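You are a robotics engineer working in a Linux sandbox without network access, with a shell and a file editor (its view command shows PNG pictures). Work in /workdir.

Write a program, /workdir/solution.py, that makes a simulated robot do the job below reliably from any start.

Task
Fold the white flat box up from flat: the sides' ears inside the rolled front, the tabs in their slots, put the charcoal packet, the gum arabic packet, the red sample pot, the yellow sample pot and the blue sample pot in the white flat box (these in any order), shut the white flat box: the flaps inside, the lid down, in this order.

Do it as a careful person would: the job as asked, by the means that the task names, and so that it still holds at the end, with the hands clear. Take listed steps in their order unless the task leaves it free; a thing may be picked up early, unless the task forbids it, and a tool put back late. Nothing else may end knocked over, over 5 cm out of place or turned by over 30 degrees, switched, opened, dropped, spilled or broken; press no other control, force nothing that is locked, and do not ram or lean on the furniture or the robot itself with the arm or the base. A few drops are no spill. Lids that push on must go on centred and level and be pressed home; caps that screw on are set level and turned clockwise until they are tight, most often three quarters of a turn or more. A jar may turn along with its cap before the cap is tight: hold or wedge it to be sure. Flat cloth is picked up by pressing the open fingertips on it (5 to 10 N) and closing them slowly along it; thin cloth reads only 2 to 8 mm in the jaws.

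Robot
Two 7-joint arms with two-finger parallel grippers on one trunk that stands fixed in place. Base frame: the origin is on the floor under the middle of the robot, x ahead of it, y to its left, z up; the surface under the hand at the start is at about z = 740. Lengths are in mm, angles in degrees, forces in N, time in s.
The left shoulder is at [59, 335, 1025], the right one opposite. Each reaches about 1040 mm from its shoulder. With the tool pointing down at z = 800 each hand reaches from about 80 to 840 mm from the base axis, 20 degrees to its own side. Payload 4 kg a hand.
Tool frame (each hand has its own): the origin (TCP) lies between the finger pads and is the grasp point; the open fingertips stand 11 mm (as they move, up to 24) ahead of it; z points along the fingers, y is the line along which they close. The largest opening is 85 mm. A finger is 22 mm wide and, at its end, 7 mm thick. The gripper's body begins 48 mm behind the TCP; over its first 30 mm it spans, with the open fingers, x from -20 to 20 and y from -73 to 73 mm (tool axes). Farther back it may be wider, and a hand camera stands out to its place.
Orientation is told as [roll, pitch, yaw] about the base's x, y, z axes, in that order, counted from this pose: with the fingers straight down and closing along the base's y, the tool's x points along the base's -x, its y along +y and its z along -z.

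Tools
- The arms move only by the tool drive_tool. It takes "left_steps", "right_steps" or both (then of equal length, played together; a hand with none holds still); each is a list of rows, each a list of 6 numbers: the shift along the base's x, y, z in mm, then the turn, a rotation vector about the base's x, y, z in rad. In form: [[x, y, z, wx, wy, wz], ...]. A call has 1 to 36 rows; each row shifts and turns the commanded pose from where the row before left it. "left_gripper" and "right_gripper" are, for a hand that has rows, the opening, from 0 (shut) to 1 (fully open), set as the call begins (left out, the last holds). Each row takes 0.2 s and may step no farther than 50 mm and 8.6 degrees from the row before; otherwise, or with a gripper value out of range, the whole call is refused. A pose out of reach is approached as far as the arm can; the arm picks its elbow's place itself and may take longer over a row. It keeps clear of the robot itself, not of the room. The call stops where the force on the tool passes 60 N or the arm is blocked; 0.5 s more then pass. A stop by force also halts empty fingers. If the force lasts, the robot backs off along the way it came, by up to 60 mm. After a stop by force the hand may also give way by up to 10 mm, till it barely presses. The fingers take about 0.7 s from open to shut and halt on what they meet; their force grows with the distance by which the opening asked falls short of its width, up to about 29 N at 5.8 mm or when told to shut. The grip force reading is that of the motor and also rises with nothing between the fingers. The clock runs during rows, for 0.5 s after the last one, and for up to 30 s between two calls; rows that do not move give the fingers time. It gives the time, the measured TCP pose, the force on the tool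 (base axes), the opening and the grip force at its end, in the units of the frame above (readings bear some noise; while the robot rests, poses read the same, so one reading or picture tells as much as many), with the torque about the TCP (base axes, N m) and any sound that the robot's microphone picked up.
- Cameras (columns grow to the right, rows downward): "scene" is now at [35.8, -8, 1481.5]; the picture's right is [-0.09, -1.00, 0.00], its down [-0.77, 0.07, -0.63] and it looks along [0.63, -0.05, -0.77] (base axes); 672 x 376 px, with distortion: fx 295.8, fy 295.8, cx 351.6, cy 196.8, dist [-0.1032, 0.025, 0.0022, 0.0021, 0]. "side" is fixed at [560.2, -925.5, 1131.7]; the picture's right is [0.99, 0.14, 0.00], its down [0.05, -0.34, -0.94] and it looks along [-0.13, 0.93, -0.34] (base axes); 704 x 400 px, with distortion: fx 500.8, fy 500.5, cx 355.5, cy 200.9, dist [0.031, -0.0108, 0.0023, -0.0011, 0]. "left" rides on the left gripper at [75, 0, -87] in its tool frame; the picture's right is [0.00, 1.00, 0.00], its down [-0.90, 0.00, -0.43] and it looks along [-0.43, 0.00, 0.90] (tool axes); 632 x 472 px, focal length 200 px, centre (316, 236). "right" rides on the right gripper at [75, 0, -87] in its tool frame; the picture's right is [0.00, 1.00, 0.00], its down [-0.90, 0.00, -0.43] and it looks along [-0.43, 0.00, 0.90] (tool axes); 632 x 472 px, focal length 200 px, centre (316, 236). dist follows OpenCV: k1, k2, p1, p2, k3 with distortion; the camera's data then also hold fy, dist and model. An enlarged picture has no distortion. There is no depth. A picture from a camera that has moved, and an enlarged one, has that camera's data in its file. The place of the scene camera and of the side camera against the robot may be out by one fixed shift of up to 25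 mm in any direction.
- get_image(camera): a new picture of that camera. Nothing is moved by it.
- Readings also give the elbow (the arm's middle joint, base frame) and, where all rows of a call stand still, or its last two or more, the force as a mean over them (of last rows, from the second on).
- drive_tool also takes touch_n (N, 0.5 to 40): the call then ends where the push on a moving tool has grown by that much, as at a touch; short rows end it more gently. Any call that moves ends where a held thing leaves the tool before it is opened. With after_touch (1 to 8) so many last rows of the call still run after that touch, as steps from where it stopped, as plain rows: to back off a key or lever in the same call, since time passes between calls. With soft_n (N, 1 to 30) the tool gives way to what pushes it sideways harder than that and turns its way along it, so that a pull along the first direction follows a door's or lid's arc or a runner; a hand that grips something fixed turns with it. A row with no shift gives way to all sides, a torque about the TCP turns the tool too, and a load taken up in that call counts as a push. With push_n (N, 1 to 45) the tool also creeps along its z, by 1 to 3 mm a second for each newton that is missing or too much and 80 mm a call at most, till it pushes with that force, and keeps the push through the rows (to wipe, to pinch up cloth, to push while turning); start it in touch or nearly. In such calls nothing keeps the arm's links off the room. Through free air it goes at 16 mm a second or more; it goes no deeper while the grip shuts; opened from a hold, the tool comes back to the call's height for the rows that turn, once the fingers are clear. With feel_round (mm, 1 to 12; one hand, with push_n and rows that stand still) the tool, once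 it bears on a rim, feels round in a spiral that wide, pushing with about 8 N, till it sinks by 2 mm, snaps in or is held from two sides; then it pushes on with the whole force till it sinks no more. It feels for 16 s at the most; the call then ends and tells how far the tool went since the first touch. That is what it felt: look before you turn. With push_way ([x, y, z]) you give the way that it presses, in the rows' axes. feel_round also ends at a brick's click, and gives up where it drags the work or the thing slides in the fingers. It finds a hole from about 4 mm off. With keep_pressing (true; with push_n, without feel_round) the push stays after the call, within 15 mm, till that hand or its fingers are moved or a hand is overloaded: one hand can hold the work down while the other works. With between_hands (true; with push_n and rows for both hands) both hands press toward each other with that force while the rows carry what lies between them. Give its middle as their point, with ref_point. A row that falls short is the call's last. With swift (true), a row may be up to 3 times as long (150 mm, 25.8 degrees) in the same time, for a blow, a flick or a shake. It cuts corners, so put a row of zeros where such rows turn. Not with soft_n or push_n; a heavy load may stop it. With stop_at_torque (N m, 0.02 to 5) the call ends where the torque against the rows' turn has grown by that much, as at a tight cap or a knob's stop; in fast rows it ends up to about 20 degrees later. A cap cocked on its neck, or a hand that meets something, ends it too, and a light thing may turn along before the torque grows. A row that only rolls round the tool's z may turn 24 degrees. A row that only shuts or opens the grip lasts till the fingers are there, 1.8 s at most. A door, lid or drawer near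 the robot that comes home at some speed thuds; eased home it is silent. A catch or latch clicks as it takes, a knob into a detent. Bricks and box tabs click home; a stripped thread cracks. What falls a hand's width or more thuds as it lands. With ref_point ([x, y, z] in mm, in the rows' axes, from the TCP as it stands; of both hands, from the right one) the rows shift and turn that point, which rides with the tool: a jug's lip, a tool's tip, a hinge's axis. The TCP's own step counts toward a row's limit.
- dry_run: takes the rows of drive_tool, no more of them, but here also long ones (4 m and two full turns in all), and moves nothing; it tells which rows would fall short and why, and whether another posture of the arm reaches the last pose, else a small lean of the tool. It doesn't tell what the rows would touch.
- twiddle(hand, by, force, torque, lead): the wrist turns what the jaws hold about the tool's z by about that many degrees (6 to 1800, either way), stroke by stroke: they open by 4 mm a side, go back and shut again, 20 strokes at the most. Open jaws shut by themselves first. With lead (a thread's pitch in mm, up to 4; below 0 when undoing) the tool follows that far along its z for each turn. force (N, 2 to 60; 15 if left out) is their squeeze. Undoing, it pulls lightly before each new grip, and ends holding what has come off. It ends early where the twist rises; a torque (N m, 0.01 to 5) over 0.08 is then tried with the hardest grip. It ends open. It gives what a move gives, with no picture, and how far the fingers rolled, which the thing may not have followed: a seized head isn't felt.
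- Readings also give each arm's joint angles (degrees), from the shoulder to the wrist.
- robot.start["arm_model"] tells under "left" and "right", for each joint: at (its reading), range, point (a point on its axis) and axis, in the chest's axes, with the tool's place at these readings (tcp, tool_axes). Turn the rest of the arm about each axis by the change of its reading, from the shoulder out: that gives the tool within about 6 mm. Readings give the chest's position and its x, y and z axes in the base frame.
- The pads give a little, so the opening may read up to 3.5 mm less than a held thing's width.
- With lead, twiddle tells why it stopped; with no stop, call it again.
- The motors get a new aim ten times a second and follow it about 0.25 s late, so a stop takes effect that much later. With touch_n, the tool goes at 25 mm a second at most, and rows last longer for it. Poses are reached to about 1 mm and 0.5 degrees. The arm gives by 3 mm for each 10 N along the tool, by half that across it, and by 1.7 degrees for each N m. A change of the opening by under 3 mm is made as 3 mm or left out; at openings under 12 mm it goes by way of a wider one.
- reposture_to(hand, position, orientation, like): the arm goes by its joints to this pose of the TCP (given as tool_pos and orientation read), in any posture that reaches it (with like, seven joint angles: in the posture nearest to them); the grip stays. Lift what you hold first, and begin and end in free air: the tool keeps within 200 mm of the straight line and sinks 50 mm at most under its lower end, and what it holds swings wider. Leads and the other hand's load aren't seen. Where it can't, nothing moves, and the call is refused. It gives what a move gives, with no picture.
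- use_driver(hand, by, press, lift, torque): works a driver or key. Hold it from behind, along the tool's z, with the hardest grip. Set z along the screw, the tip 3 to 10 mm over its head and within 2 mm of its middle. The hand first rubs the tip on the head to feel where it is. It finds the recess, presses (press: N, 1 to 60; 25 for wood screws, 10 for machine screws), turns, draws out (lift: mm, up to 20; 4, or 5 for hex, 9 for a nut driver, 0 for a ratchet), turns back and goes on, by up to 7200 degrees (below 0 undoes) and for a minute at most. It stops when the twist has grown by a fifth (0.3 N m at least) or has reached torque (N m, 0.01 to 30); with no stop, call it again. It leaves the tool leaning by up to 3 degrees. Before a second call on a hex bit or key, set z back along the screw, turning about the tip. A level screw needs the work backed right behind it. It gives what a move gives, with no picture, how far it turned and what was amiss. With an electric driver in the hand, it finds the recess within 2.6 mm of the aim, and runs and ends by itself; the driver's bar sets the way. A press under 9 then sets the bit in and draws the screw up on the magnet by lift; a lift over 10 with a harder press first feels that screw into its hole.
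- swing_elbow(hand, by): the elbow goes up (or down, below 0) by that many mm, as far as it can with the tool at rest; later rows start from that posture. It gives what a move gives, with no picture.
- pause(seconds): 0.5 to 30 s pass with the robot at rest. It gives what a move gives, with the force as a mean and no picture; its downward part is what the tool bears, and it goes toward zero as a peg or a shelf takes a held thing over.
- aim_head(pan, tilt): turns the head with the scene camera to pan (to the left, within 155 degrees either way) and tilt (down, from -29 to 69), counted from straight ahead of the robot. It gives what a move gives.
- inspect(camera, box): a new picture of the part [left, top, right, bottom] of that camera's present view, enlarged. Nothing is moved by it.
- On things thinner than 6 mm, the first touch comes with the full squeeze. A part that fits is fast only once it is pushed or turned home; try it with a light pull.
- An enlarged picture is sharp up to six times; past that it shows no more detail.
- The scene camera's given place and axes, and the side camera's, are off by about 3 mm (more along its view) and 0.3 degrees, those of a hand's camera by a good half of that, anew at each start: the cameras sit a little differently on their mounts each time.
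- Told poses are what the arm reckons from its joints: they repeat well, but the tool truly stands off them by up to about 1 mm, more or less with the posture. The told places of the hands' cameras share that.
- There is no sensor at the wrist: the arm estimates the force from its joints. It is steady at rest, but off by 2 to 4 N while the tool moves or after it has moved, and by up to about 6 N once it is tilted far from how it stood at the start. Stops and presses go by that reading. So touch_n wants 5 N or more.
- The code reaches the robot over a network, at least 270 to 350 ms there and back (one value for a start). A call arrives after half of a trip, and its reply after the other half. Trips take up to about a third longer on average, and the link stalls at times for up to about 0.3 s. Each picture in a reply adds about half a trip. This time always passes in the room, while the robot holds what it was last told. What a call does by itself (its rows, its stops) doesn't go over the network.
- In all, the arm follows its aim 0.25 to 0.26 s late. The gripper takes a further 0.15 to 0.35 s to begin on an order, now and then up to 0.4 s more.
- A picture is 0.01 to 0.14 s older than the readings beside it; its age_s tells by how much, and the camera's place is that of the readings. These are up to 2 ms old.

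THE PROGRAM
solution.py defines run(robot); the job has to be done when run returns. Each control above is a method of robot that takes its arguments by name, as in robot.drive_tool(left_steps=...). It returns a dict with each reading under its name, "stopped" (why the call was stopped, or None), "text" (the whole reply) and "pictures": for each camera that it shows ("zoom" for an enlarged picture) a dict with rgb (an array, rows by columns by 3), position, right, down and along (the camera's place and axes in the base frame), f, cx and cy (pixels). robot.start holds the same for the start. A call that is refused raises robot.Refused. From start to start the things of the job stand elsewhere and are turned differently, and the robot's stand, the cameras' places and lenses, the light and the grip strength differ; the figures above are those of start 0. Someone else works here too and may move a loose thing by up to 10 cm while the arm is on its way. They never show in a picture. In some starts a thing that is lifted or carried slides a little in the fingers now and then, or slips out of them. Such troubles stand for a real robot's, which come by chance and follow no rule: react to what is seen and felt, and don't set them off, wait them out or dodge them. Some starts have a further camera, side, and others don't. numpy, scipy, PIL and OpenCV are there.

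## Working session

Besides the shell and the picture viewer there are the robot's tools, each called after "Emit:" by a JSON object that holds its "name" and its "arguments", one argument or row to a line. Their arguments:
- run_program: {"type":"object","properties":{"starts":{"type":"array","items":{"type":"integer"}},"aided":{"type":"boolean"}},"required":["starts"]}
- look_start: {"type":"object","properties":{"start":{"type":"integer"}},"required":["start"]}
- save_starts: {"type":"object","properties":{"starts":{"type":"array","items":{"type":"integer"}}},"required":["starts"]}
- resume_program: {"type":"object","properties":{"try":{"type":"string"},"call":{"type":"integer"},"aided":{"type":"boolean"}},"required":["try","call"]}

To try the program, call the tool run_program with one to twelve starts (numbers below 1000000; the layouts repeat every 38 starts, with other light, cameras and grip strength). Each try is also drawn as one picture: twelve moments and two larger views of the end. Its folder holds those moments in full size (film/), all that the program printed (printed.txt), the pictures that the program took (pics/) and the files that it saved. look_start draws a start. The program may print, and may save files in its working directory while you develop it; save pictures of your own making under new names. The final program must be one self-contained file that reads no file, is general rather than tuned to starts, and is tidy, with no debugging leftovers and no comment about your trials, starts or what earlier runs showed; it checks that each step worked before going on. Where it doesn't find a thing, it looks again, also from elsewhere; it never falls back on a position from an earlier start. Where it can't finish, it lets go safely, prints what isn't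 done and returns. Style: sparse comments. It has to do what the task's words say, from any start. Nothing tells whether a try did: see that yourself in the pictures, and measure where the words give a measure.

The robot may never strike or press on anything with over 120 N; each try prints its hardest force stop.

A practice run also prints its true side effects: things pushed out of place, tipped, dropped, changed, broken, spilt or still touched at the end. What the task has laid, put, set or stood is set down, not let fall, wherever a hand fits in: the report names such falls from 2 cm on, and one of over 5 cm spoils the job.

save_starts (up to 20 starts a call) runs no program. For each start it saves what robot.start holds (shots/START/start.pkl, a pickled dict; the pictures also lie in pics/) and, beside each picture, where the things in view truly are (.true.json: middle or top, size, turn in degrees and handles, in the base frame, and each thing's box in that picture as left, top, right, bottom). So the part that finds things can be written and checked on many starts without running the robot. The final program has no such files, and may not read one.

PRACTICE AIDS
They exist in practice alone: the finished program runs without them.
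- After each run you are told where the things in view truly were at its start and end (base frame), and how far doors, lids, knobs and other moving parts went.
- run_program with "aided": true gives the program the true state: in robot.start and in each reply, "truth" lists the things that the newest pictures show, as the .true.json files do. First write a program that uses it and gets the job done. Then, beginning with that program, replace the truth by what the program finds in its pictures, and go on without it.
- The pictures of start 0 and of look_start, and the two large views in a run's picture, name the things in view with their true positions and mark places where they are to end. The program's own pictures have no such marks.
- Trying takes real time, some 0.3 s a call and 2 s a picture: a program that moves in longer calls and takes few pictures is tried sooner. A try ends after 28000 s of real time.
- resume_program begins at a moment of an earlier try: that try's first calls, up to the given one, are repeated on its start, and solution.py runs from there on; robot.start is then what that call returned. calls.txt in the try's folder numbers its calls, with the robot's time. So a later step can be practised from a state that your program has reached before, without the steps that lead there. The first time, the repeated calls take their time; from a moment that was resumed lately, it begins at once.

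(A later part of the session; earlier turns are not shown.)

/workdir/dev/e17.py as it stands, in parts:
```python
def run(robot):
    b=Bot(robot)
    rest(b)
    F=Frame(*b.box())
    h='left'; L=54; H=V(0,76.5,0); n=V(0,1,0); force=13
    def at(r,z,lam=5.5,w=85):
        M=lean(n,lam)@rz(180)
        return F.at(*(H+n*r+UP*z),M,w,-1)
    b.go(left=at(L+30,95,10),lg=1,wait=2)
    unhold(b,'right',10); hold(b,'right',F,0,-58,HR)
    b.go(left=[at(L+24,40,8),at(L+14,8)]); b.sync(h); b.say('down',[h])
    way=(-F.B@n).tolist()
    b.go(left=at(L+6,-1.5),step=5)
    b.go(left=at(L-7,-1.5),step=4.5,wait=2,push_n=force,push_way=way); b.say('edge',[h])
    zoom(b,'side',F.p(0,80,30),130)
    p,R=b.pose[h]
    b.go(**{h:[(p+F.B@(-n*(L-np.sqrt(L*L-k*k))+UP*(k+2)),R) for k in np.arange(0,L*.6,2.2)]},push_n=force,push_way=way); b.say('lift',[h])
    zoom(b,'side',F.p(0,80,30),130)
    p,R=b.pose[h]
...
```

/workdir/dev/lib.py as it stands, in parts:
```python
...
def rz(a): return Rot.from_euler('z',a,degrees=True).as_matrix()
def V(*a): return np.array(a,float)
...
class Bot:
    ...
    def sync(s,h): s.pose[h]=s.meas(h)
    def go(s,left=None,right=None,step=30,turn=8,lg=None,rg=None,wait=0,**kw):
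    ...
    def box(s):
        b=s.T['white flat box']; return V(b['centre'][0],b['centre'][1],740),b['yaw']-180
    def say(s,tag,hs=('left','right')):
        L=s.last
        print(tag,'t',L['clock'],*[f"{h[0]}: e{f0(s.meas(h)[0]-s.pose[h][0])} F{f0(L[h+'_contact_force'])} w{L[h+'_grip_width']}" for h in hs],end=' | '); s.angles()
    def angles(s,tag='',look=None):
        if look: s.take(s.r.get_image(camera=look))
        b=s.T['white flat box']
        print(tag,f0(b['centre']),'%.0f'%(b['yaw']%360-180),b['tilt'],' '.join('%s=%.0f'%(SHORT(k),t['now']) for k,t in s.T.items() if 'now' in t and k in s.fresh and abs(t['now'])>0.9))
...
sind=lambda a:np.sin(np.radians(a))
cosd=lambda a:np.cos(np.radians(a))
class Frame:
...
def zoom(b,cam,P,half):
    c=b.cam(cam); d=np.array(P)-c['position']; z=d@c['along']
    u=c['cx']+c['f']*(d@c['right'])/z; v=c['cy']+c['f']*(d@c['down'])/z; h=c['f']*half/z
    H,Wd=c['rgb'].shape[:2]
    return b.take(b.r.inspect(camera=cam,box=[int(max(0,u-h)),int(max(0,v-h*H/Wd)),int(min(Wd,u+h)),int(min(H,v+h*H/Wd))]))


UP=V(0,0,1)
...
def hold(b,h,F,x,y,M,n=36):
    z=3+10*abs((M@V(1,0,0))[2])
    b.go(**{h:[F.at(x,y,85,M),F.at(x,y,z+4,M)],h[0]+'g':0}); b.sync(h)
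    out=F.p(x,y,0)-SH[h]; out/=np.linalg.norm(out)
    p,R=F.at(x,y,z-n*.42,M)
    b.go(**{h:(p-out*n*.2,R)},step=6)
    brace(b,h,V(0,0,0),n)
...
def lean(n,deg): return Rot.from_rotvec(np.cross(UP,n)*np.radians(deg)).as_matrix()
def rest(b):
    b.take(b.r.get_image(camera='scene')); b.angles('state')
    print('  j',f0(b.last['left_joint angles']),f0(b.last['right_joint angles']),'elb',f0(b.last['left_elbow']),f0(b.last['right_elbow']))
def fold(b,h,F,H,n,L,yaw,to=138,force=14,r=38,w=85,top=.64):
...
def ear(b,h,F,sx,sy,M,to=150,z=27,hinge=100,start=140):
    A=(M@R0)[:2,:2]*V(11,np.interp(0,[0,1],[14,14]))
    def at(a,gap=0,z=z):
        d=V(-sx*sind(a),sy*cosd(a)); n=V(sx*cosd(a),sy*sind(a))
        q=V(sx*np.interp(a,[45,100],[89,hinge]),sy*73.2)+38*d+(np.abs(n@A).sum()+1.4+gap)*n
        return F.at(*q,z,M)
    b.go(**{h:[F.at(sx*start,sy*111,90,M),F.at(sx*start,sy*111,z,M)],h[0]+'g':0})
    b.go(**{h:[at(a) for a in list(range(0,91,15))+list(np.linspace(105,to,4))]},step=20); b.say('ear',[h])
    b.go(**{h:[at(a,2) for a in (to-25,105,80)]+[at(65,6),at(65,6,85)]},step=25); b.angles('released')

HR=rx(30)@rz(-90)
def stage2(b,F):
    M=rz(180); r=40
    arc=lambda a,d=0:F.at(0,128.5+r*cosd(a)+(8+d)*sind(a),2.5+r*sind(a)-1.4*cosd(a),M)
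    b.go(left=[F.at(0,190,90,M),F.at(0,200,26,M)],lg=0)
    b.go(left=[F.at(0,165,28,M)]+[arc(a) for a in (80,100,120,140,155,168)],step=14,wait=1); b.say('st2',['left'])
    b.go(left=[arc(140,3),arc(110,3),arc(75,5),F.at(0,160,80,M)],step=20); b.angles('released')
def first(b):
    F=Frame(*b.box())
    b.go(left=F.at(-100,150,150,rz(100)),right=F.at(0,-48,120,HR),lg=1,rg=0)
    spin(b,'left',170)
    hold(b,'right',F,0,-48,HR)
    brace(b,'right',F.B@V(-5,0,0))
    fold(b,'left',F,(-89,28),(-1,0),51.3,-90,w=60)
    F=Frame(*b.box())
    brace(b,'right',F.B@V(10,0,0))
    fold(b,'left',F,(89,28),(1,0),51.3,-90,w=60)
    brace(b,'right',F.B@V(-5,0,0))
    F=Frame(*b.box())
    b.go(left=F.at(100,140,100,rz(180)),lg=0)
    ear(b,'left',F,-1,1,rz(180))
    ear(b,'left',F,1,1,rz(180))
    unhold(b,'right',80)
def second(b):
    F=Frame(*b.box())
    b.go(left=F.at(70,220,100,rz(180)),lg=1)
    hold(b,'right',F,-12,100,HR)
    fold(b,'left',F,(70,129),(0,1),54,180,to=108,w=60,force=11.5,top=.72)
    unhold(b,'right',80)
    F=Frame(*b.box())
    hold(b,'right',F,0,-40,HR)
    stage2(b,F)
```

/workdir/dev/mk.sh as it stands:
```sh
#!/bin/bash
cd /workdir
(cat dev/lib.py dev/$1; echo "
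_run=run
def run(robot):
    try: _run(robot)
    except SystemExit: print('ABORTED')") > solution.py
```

View /workdir/t.png

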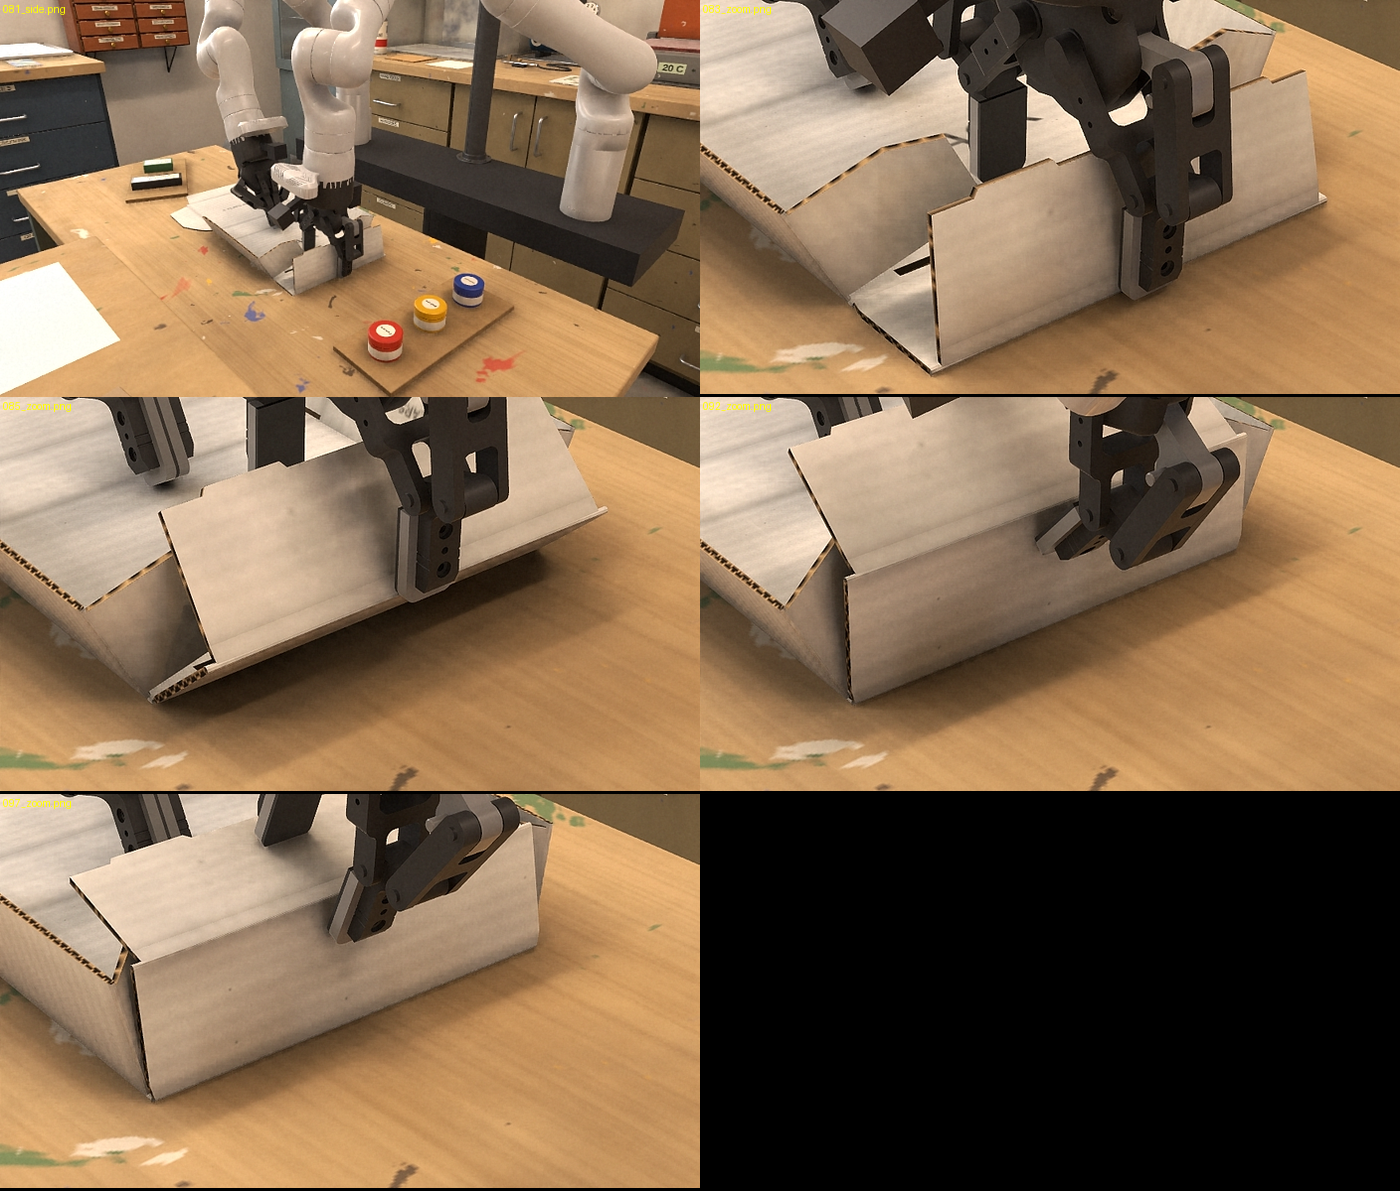

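```bash
cd /workdir; for r in 006 007 008 009 010 011 012 013 014; do echo == $r; grep -h -E "side=1[4-7]|released|rest" runs/${r}_*/printed.txt | cut -c1-220 | head -14; done
```

```text
== 006
released box [622.0, -6.0, 741.0] 179.0 0 {}
== 007
released box [625.0, -6.0, 741.0] 179.0 0 {'right side': 12.5}
released box [635.0, -5.0, 741.0] -179.0 0 {'right side': 29.3}
released box [635.0, -6.0, 741.0] -179.0 0 {'right side': 38.5}
released box [635.0, -6.0, 741.0] -179.0 0 {'right side': 44.3}
released box [635.0, -6.0, 741.0] -179.0 0 {'right side': 57.2}
== 008
released box [642.0, -5.0, 741.0] -177.0 0 {'right back ear': 0.5, 'right side': 1.7}
released box [642.0, -5.0, 741.0] -177.0 0 {'right back ear': 0.5, 'right side': 1.7}
released box [642.0, -5.0, 741.0] -177.0 0 {'right side': 1.7, 'left back ear': 0.5}
released box [642.0, -5.0, 741.0] -177.0 0 {'right side': 1.7}
== 009
== 010
released box [546.0, -16.0, 741.0] -177.0 0 {'right side': 2.1}
released box [546.0, -16.0, 741.0] -177.0 0 {'right side': 2.1}
released box [526.0, -15.0, 741.0] 177.0 0 {'right side': 2.3, 'left side': 35.3}
released box [446.0, 6.0, 741.0] 168.0 0 {'right side': 2.4, 'left side': 22.6}
== 011
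== 012
released box [533.0, -19.0, 741.0] 178.0 0 {}
released box [530.0, -19.0, 741.0] 177.0 0 {}
== 013
released box [533.0, -19.0, 741.0] 178.0 0 {'right side': 21.7}
released box [530.0, -19.0, 741.0] 177.0 0 {'right side': 21.7, 'left side': 30.0}
== 014
rest 26 box [534.0, -18.0, 741.0] 178.0 0 {'right side': 15.5}
released box [534.0, -18.0, 741.0] 178.0 0 {'right front ear': -37.1, 'right back ear': -37.0, 'right side': 86.4}
rest 30 box [531.0, -18.0, 741.0] 177.0 0 {'right front ear': -37.0, 'right side': 86.3, 'left side': 4.4}
released box [531.0, -18.0, 741.0] 177.0 0 {'right front ear': -37.0, 'right side': 86.3, 'left side': 4.4}
released box [531.0, -18.0, 741.0] 177.0 0 {'right front ear': -37.0, 'right side': 86.3, 'left side': 4.5}
released box [528.0, -19.0, 741.0] 176.0 0 {'right front ear': -37.5, 'right back ear': -33.0, 'right side': 82.4, 'left side': 4.5}
```

```bash
cd /workdir; cut -c1-260 runs/014_start2/printed.txt | head -30; for r in 015 016 017 018 019; do for d in runs/${r}_*; do echo == $d;  cut -c1-200 $d/printed.txt | grep -E "fold|released|ear" | head -12; done; done
```

```text
hold t 11.8 l: p[532.7, 43.4, 768.3] e[0.0, 0.0, 0.0] F[-2.6, 0.7, 36.0] w0.0
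edge t 17.6 r: p[433.7, -42.2, 754.6] e[0.0, 0.0, 0.0] F[-12.0, -0.7, 5.4] w85.5
lift t 20.8 r: p[457.5, -43.8, 795.6] e[0.0, 0.0, 0.0] F[-0.3, -0.1, -1.1] w85.2
lifted 56 box [534.0, -18.0, 741.0] 178.0 0 {'right side': 15.5}
rest 26 box [534.0, -18.0, 741.0] 178.0 0 {'right side': 15.5}
fold t 26.1 r: p[512.8, -45.7, 775.6] e[-3.4, 1.6, 9.6] F[-7.9, -0.8, 17.7] w85.5
fold box [534.0, -18.0, 741.0] 178.0 0 {'right front ear': -14.4, 'right back ear': -14.4, 'right side': 142.8}
press t 27.5 r: p[513.8, -45.8, 769.7] e[-3.9, 1.5, 10.4] F[-10.0, -0.5, 18.5] w86.1
press box [534.0, -18.0, 741.0] 178.0 0 {'right front ear': -45.1, 'right back ear': -45.0, 'right side': 152.1}
press t 28.8 r: p[514.0, -45.8, 764.5] e[-3.7, 1.5, 9.2] F[-8.8, -0.6, 18.0] w86.7
press box [534.0, -18.0, 741.0] 178.0 0 {'right front ear': -76.3, 'right back ear': -76.3, 'right side': 160.5}
released box [534.0, -18.0, 741.0] 178.0 0 {'right front ear': -37.1, 'right back ear': -37.0, 'right side': 86.4}
edge t 37.8 r: p[627.6, -53.8, 755.3] e[0.0, 0.0, 0.0] F[11.5, -2.3, -1.0] w85.5
lift t 41.0 r: p[596.3, -49.8, 795.3] e[0.0, 0.0, 0.0] F[1.9, 0.0, -0.1] w85.2
lifted 64 box [531.0, -18.0, 741.0] 177.0 0 {'right front ear': -37.0, 'right side': 86.3, 'left side': 4.4}
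rest 30 box [531.0, -18.0, 741.0] 177.0 0 {'right front ear': -37.0, 'right side': 86.3, 'left side': 4.4}
fold t 46.5 r: p[545.8, -48.4, 765.8] e[-0.4, 0.0, -0.2] F[1.1, -0.3, -0.1] w85.2
fold box [531.0, -18.0, 741.0] 177.0 0 {'right front ear': -37.0, 'right side': 86.3, 'left side': 4.4}
press t 48.2 r: p[544.1, -48.4, 758.9] e[-0.6, -0.0, -0.4] F[0.0, -0.2, -0.2] w85.2
press box [531.0, -18.0, 741.0] 177.0 0 {'right front ear': -37.0, 'right side': 86.3, 'left side': 4.4}
press t 49.4 r: p[545.5, -48.0, 757.6] e[0.8, 0.4, 2.3] F[-0.5, -0.5, 3.3] w85.5
press box [531.0, -18.0, 741.0] 177.0 0 {'right front ear': -37.0, 'right side': 86.3, 'left side': 4.4}
released box [531.0, -18.0, 741.0] 177.0 0 {'right front ear': -37.0, 'right side': 86.3, 'left side': 4.4}
 box [531.0, -18.0, 741.0] 177.0 0 {'right front ear': -37.0, 'right side': 86.3, 'left side': 4.4}
ear t 60.3 r: p[589.1, -67.1, 770.8] e[-1.6, -0.0, -1.0] F[0.0, -0.6, -1.6] w0.0
ear box [531.0, -18.0, 741.0] 177.0 0 {'right front ear': -37.0, 'right side': 86.3, 'left side': 4.5}
ear t 61.9 r: p[603.2, -63.3, 771.0] e[-0.6, 0.1, -0.8] F[0.4, 0.3, -0.9] w0.0
ear pressed box [531.0, -18.0, 741.0] 177.0 0 {'right front ear': -37.0, 'right side': 86.3, 'left side': 4.5}
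released box [531.0, -18.0, 741.0] 177.0 0 {'right front ear': -37.0, 'right side': 86.3, 'left side': 4.5}
   stopped: stopped in row 9 (right hand): the force on the tool passed its limit at 69 N (the reading
== runs/015_start15
fold t 26.2 r: p[529.3, -40.6, 784.1] e[-0.6, 0.8, 1.3] F[-2.7, -2.2, 5.4] w85.0
fold box [554.0, -15.0, 741.0] -178.0 0 {'right side': 128.5}
released box [554.0, -15.0, 741.0] -178.0 0 {'right side': 65.7}
fold t 43.4 r: p[576.9, -39.4, 785.6] e[1.5, -0.1, 2.8] F[4.0, -1.6, 5.1] w85.0
fold box [549.0, -16.0, 741.0] 180.0 0 {'right side': 65.5, 'left side': 123.3}
released box [549.0, -16.0, 741.0] 180.0 0 {'right side': 65.5, 'left side': 62.4}
== runs/015_start2
fold t 26.0 r: p[509.3, -42.4, 783.1] e[0.1, -0.5, 0.3] F[0.2, -0.2, -0.3] w85.2
fold box [537.0, -17.0, 741.0] 179.0 0 {'right side': 7.9}
released box [537.0, -17.0, 741.0] 179.0 0 {'right side': 7.9}
fold t 43.7 r: p[558.9, -42.0, 785.8] e[1.8, 0.4, 3.0] F[3.6, -0.2, 2.9] w85.2
fold box [532.0, -18.0, 741.0] 177.0 0 {'right side': 7.9, 'left side': 124.0}
released box [532.0, -18.0, 741.0] 177.0 0 {'right side': 7.9, 'left side': 63.3}
== runs/016_start15
ear90 t 67.4 l: p[496.0, 72.2, 774.8] e[0.5, 2.1, 3.0] F[-1.0, 4.8, 7.6] w0.0
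ear box [558.0, -22.0, 741.0] 176.0 0 {'wall top': 1.3, 'right front ear': 80.1, 'right side': 92.0, 'left side': 62.3}
ear165 t 69.8 l: p[479.4, 27.3, 772.1] e[0.3, 0.2, 0.3] F[1.5, 0.4, 2.2] w0.0
ear box [558.0, -26.0, 741.0] 177.0 0 {'wall top': 1.1, 'right front ear': 172.0, 'right side': 53.4, 'left side': 62.3}
ear t 71.4 l: p[467.1, 24.4, 773.8] e[2.6, 1.1, 2.0] F[5.4, 2.0, 4.4] w0.0
ear pressed box [557.0, -25.0, 741.0] 177.0 0 {'wall top': 1.1, 'right front ear': 172.0, 'right side': 17.6, 'left side': 62.3}
released box [557.0, -25.0, 741.0] 177.0 0 {'wall top': 1.1, 'right front ear': 95.6, 'right side': 41.6, 'left side': 62.3}
ear90 t 79.6 l: p[601.5, 79.2, 764.7] e[1.0, 9.1, -7.1] F[15.4, 13.8, 0.9] w0.0
ear box [509.0, -73.0, 741.0] -157.0 0 {'front wall': 0.7, 'right front ear': 94.5, 'right side': 43.0, 'left side': 2.0}
ear165 t 81.4 l: p[613.0, 45.5, 764.2] e[0.0, 0.0, 0.0] F[3.6, 27.8, 5.8] w0.0
ear box [504.0, -81.0, 741.0] -160.0 0 {'left back ear': 0.7, 'right front ear': 94.4, 'right side': 43.2, 'left side': 0.9}
ear t 82.6 l: p[615.0, 42.6, 764.3] e[0.0, 0.0, 0.0] F[-1.6, -3.7, 3.4] w0.0
== runs/017_start15
fold t 29.0 l: e(-1 -1 2) F(-5 -1 6) w61.2 |  (550 -16 741) 1 0 Nfe=-3 Nbe=-3 Nside=136
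released (550 -16 741) 1 0 Nside=70
fold t 49.1 l: e(2 -2 3) F(4 -1 5) w60.9 |  (546 -15 741) 3 0 Ffe=-1 Nside=70 Fbe=-1 Fside=135
released (546 -15 741) 3 0 Ffe=-1 Nside=70 Fbe=-1 Fside=69
ear45 t 60.8 l: e(1 -1 -2) F(1 0 1) w0.0 |  (547 -15 741) 3 0 Ffe=38 Nside=70 Fbe=-1 Fside=90
ear90 t 62.2 l: e(0 -1 -1) F(-0 1 -0) w0.0 |  (547 -15 741) 3 0 Ffe=89 Nside=70 Fbe=-1 Fside=86
ear t 64.7 l: e(1 -1 -1) F(-2 -1 0) w0.0 |  (547 -15 741) 3 0 Ffe=146 Nside=70 Fbe=-1 Fside=64
released (547 -15 741) 3 0 Ffe=77 Nside=70 Fbe=-1 Fside=63
ear45 t 71.5 l: e(1 -1 -1) F(-3 -1 -1) w0.0 |  (547 -15 741) 3 0 Nfe=39 Nside=91 Fbe=-1 Fside=63
ear90 t 72.9 l: e(1 -1 -1) F(-2 1 2) w0.0 |  (547 -15 741) 3 0 Nfe=88 Nside=89 Fbe=-1 Fside=63
ear t 75.4 l: e(1 -1 -1) F(1 2 0) w0.0 |  (547 -15 741) 3 0 Nfe=146 Nside=66 Fbe=-1 Fside=63
released (547 -15 741) 3 0 Nfe=77 Nside=65 Fbe=-1 Fside=63
== runs/017_start2
fold t 29.1 l: e(-1 -1 2) F(-3 -1 5) w60.9 |  (531 -18 741) -3 0 Nfe=-3 Nbe=-3 Nside=136
released (531 -18 741) -3 0 Nfe=-1 Nbe=-1 Nside=70
fold t 50.5 l: e(2 -0 3) F(3 -2 6) w60.9 |  (530 -18 741) -2 0 Nbe=-1 Ffe=-1 Fbe=-1 Fside=135 Nside=70
released (530 -18 741) -2 0 Nbe=-1 Ffe=-1 Fbe=-1 Fside=70 Nside=70
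ear45 t 61.4 l: e(0 0 -0) F(3 -1 1) w0.0 |  (530 -18 741) -2 0 Ffe=40 Fbe=-1 Fside=89 Nside=70
ear90 t 62.8 l: e(0 0 0) F(0 -1 -0) w0.0 |  (530 -18 741) -2 0 Ffe=88 Fbe=-1 Fside=87 Nside=70
ear t 64.5 l: e(-0 0 -0) F(-0 -1 -1) w0.0 |  (530 -18 741) -2 0 Ffe=145 Fbe=-1 Fside=65 Nside=70
released (530 -18 741) -2 0 Ffe=74 Fbe=-1 Fside=64 Nside=70
ear45 t 71.4 l: e(1 0 -1) F(-1 -3 2) w0.0 |  (530 -18 741) -2 0 Nfe=38 Fbe=-1 Fside=64 Nside=91
ear90 t 72.8 l: e(0 -1 -1) F(0 -2 1) w0.0 |  (530 -18 741) -2 0 Nfe=89 Fbe=-1 Fside=64 Nside=91
ear t 74.6 l: e(1 -1 -0) F(1 -0 0) w0.0 |  (530 -18 741) -2 0 Nfe=146 Fbe=-1 Fside=64 Nside=66
released (530 -18 741) -2 0 Nfe=75 Fbe=-1 Fside=64 Nside=65
== runs/017_start36
fold t 29.2 l: e(-1 -1 3) F(-2 -1 5) w60.8 |  (553 44 741) -5 0 Nfe=-2 Nbe=-2 Nside=136
released (553 44 741) -5 0 Nfe=-1 Nbe=-1 Nside=70
fold t 50.2 l: e(2 0 3) F(3 0 4) w60.8 |  (552 45 741) -4 0 Nbe=-1 Fbe=-1 Nside=70 Fside=135 Ffe=-1
released (552 45 741) -4 0 Nbe=-1 Fbe=-1 Nside=70 Fside=69 Ffe=-1
ear45 t 60.9 l: e(2 0 -0) F(1 0 0) w0.0 |  (552 45 741) -4 0 Nbe=-1 Fbe=-1 Nside=70 Fside=89 Ffe=37
ear90 t 62.3 l: e(1 -0 0) F(2 0 1) w0.0 |  (552 45 741) -4 0 Nbe=-1 Fbe=-1 Nside=70 Fside=86 Ffe=88
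ear t 63.9 l: e(1 -0 -1) F(0 0 2) w0.0 |  (552 45 741) -4 0 Nbe=-1 Fbe=-1 Nside=70 Fside=65 Ffe=147
released (552 45 741) -4 0 Nbe=-1 Fbe=-1 Nside=70 Fside=64 Ffe=74
ear45 t 71.4 l: e(1 1 0) F(-1 0 1) w0.0 |  (552 45 741) -4 0 Nfe=38 Nbe=-1 Fbe=-1 Nside=91 Fside=64
ear90 t 73.6 l: e(1 1 -0) F(0 -0 0) w0.0 |  (552 45 741) -4 0 Nfe=86 Nbe=-1 Fbe=-1 Nside=87 Fside=64
ear t 75.2 l: e(1 1 -1) F(0 2 0) w0.0 |  (552 45 741) -4 0 Nfe=144 Nbe=-1 Fbe=-1 Nside=68 Fside=64
released (552 45 741) -4 0 Nfe=74 Nbe=-1 Fbe=-1 Nside=66 Fside=64
== runs/018_start36
fold t 28.1 l: e(-1 -0 1) F(-2 1 4) w52.4 |  (544 39 742) -9 0 inner=107 top=13
released (544 40 742) -9 0 inner=54 top=6
released (544 39 741) -9 0 inner=87 top=10
== runs/019_start36
fold t 26.4 l: e(0 0 0) F(0 1 1) w60.3 |  (550 43 742) -5 0 
released (550 43 742) -5 0 
fold t 59.2 l: e(-2 -1 2) F(-4 -0 6) w61.2 |  (552 42 741) -6 0 Nfe=-3 Nbe=-3 Nside=136
released (552 42 741) -6 0 Nside=70
fold t 79.2 l: e(2 -1 4) F(3 0 5) w60.8 |  (550 43 741) -5 0 Nside=70 Fside=135
released (550 43 741) -5 0 Nside=70 Ffe=-1 Fside=69 Fbe=-1
ear t 91.3 l: e(-0 0 -1) F(-1 0 0) w0.0 |  (550 43 741) -5 0 Nside=70 Ffe=144 Fside=66 Fbe=-1
released (551 43 741) -5 0 Nside=70 Ffe=74 Fside=65 Fbe=-1
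ear t 101.0 l: e(-1 -0 -1) F(1 1 1) w0.0 |  (551 43 741) -5 0 Nfe=147 Nside=66 Fside=65 Fbe=-1
released (551 43 741) -5 0 Nfe=76 Nside=64 Fside=65 Fbe=-1
released (551 43 741) -5 0 Nfe=76 Nside=64 Fside=65 Fbe=-1
```

```bash
cd /workdir; python3 - <<'EOF'
s=open('dev/lib.py').read()
s=s.replace("def first(b):","def first(b,sto=138,eto=150,hinge=100):")
s=s.replace("fold(b,'left',F,(-89,28),(-1,0),51.3,-90,w=60)","fold(b,'left',F,(-89,28),(-1,0),51.3,-90,w=60,to=sto)")
s=s.replace("fold(b,'left',F,(89,28),(1,0),51.3,-90,w=60)","fold(b,'left',F,(89,28),(1,0),51.3,-90,w=60,to=sto)")
s=s.replace("ear(b,'left',F,-1,1,rz(180))","ear(b,'left',F,-1,1,rz(180),to=eto,hinge=hinge,start=150)")
s=s.replace("ear(b,'left',F,1,1,rz(180))","ear(b,'left',F,1,1,rz(180),to=eto,hinge=hinge,start=150)")
s=s.replace("list(np.linspace(105,to,4))]","list(np.linspace(90,to,int((to-90)/15)+2)[1:])]")
s=s.replace("b.go(**{h:[at(a,2) for a in (to-25,105,80)]+[at(65,6),at(65,6,85)]},step=25)","back=.56*to-20; b.go(**{h:[at(a,2) for a in np.arange(to-25,back+5,-25)]+[at(back,6),at(back,6,85)]},step=25)")
s=s.replace("    hold(b,'right',F,0,-40,HR)\n    stage2(b,F)","    hold(b,'right',F,0,-58,HR)\n    stage2(b,F)")
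s+='''
def third(b):
    F=Frame(*b.box())
    h='left'; L=54; H=V(0,76.5,0); n=V(0,1,0); force=13
    def at(r,z,lam=5.5,w=85):
        M=lean(n,lam)@rz(180)
        return F.at(*(H+n*r+UP*z),M,w,-1)
    b.go(left=at(L+30,95,10),lg=1,wait=2)
    b.go(left=[at(L+24,40,8),at(L+14,8)]); b.sync(h)
    way=(-F.B@n).tolist()
    b.go(left=at(L+6,-1.5),step=5)
    b.go(left=at(L-7,-1.5),step=4.5,wait=2,push_n=force,push_way=way)
    p,R=b.pose[h]
    b.go(**{h:[(p+F.B@(-n*(L-np.sqrt(L*L-k*k))+UP*(k+2)),R) for k in np.arange(0,L*.6,2.2)]},push_n=force,push_way=way); b.say('lift',[h])
    p,R=b.pose[h]
    b.go(**{h:(p+F.B@n*26,R)},step=12); b.sync(h); b.angles('rest')
    b.go(left=[at(L+8,3,15),at(L-6,3,15)]+[at(L*cosd(a)-8,L*sind(a)-6,l) for a,l in ((15,15),(25,17),(35,20),(45,25))],step=10); b.say('45',[h])
    arc=lambda a,r,l,w=85:at(r*cosd(a)+1.4*sind(a)-3*sind(a),1.4+r*sind(a)-1.4*cosd(a),l,w)
    b.go(left=[arc(60,43,32),arc(75,40,40)],step=10); b.say('75',[h])
    b.go(left=[arc(90,38,45)],step=10); b.say('90',[h])
    zoom(b,'side',F.p(0,80,30),130)
    for w,l,r in ((55,40,37),(45,25,33),(35,10,29),(20,0,25),(12,0,23)):
        b.go(left=arc(90,r,l,w),lg=w/85,step=6,turn=4,wait=1); b.say('w%d'%w,[h])
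        if w in (35,): zoom(b,'side',F.p(0,80,30),130)
        if np.linalg.norm(b.last['left_contact_force'])>25: return
    r=b.go(left=b.pose[h],lg=0,wait=4); b.say('shut',[h])
    zoom(b,'side',F.p(0,80,30),130); rest(b)
'''
open('dev/lib.py','w').write(s)
EOF
cat > dev/e18.py <<'EOF'
def run(robot):
    b=Bot(robot)
    c=b.box()[0]
    v=(138,102,100) if c[1]>20 else (158,105,95) if c[0]>545 else (174,105,92)
    print(v)
    first(b,*v); second(b); third(b)
EOF
dev/mk.sh e18.py; grep -n "def zoom" -A6 dev/lib.py; ls shots/15/pics shots/2/pics
```

```text
88:def zoom(b,cam,P,half):
89-    c=b.cam(cam); d=np.array(P)-c['position']; z=d@c['along']
90-    u=c['cx']+c['f']*(d@c['right'])/z; v=c['cy']+c['f']*(d@c['down'])/z; h=c['f']*half/z
91-    H,Wd=c['rgb'].shape[:2]
92-    return b.take(b.r.inspect(camera=cam,box=[int(max(0,u-h)),int(max(0,v-h*H/Wd)),int(min(Wd,u+h)),int(min(H,v+h*H/Wd))]))
93-
94-
shots/15/pics:
000_left.json
000_left.png
000_left.true.json
000_right.json
000_right.png
000_right.true.json
000_scene.json
000_scene.png
000_scene.true.json
000_side.json
000_side.png
000_side.true.json

shots/2/pics:
000_left.json
000_left.png
000_left.true.json
000_right.json
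000_right.png
000_right.true.json
000_scene.json
000_scene.png
000_scene.true.json
000_side.json
000_side.png
000_side.true.json
```

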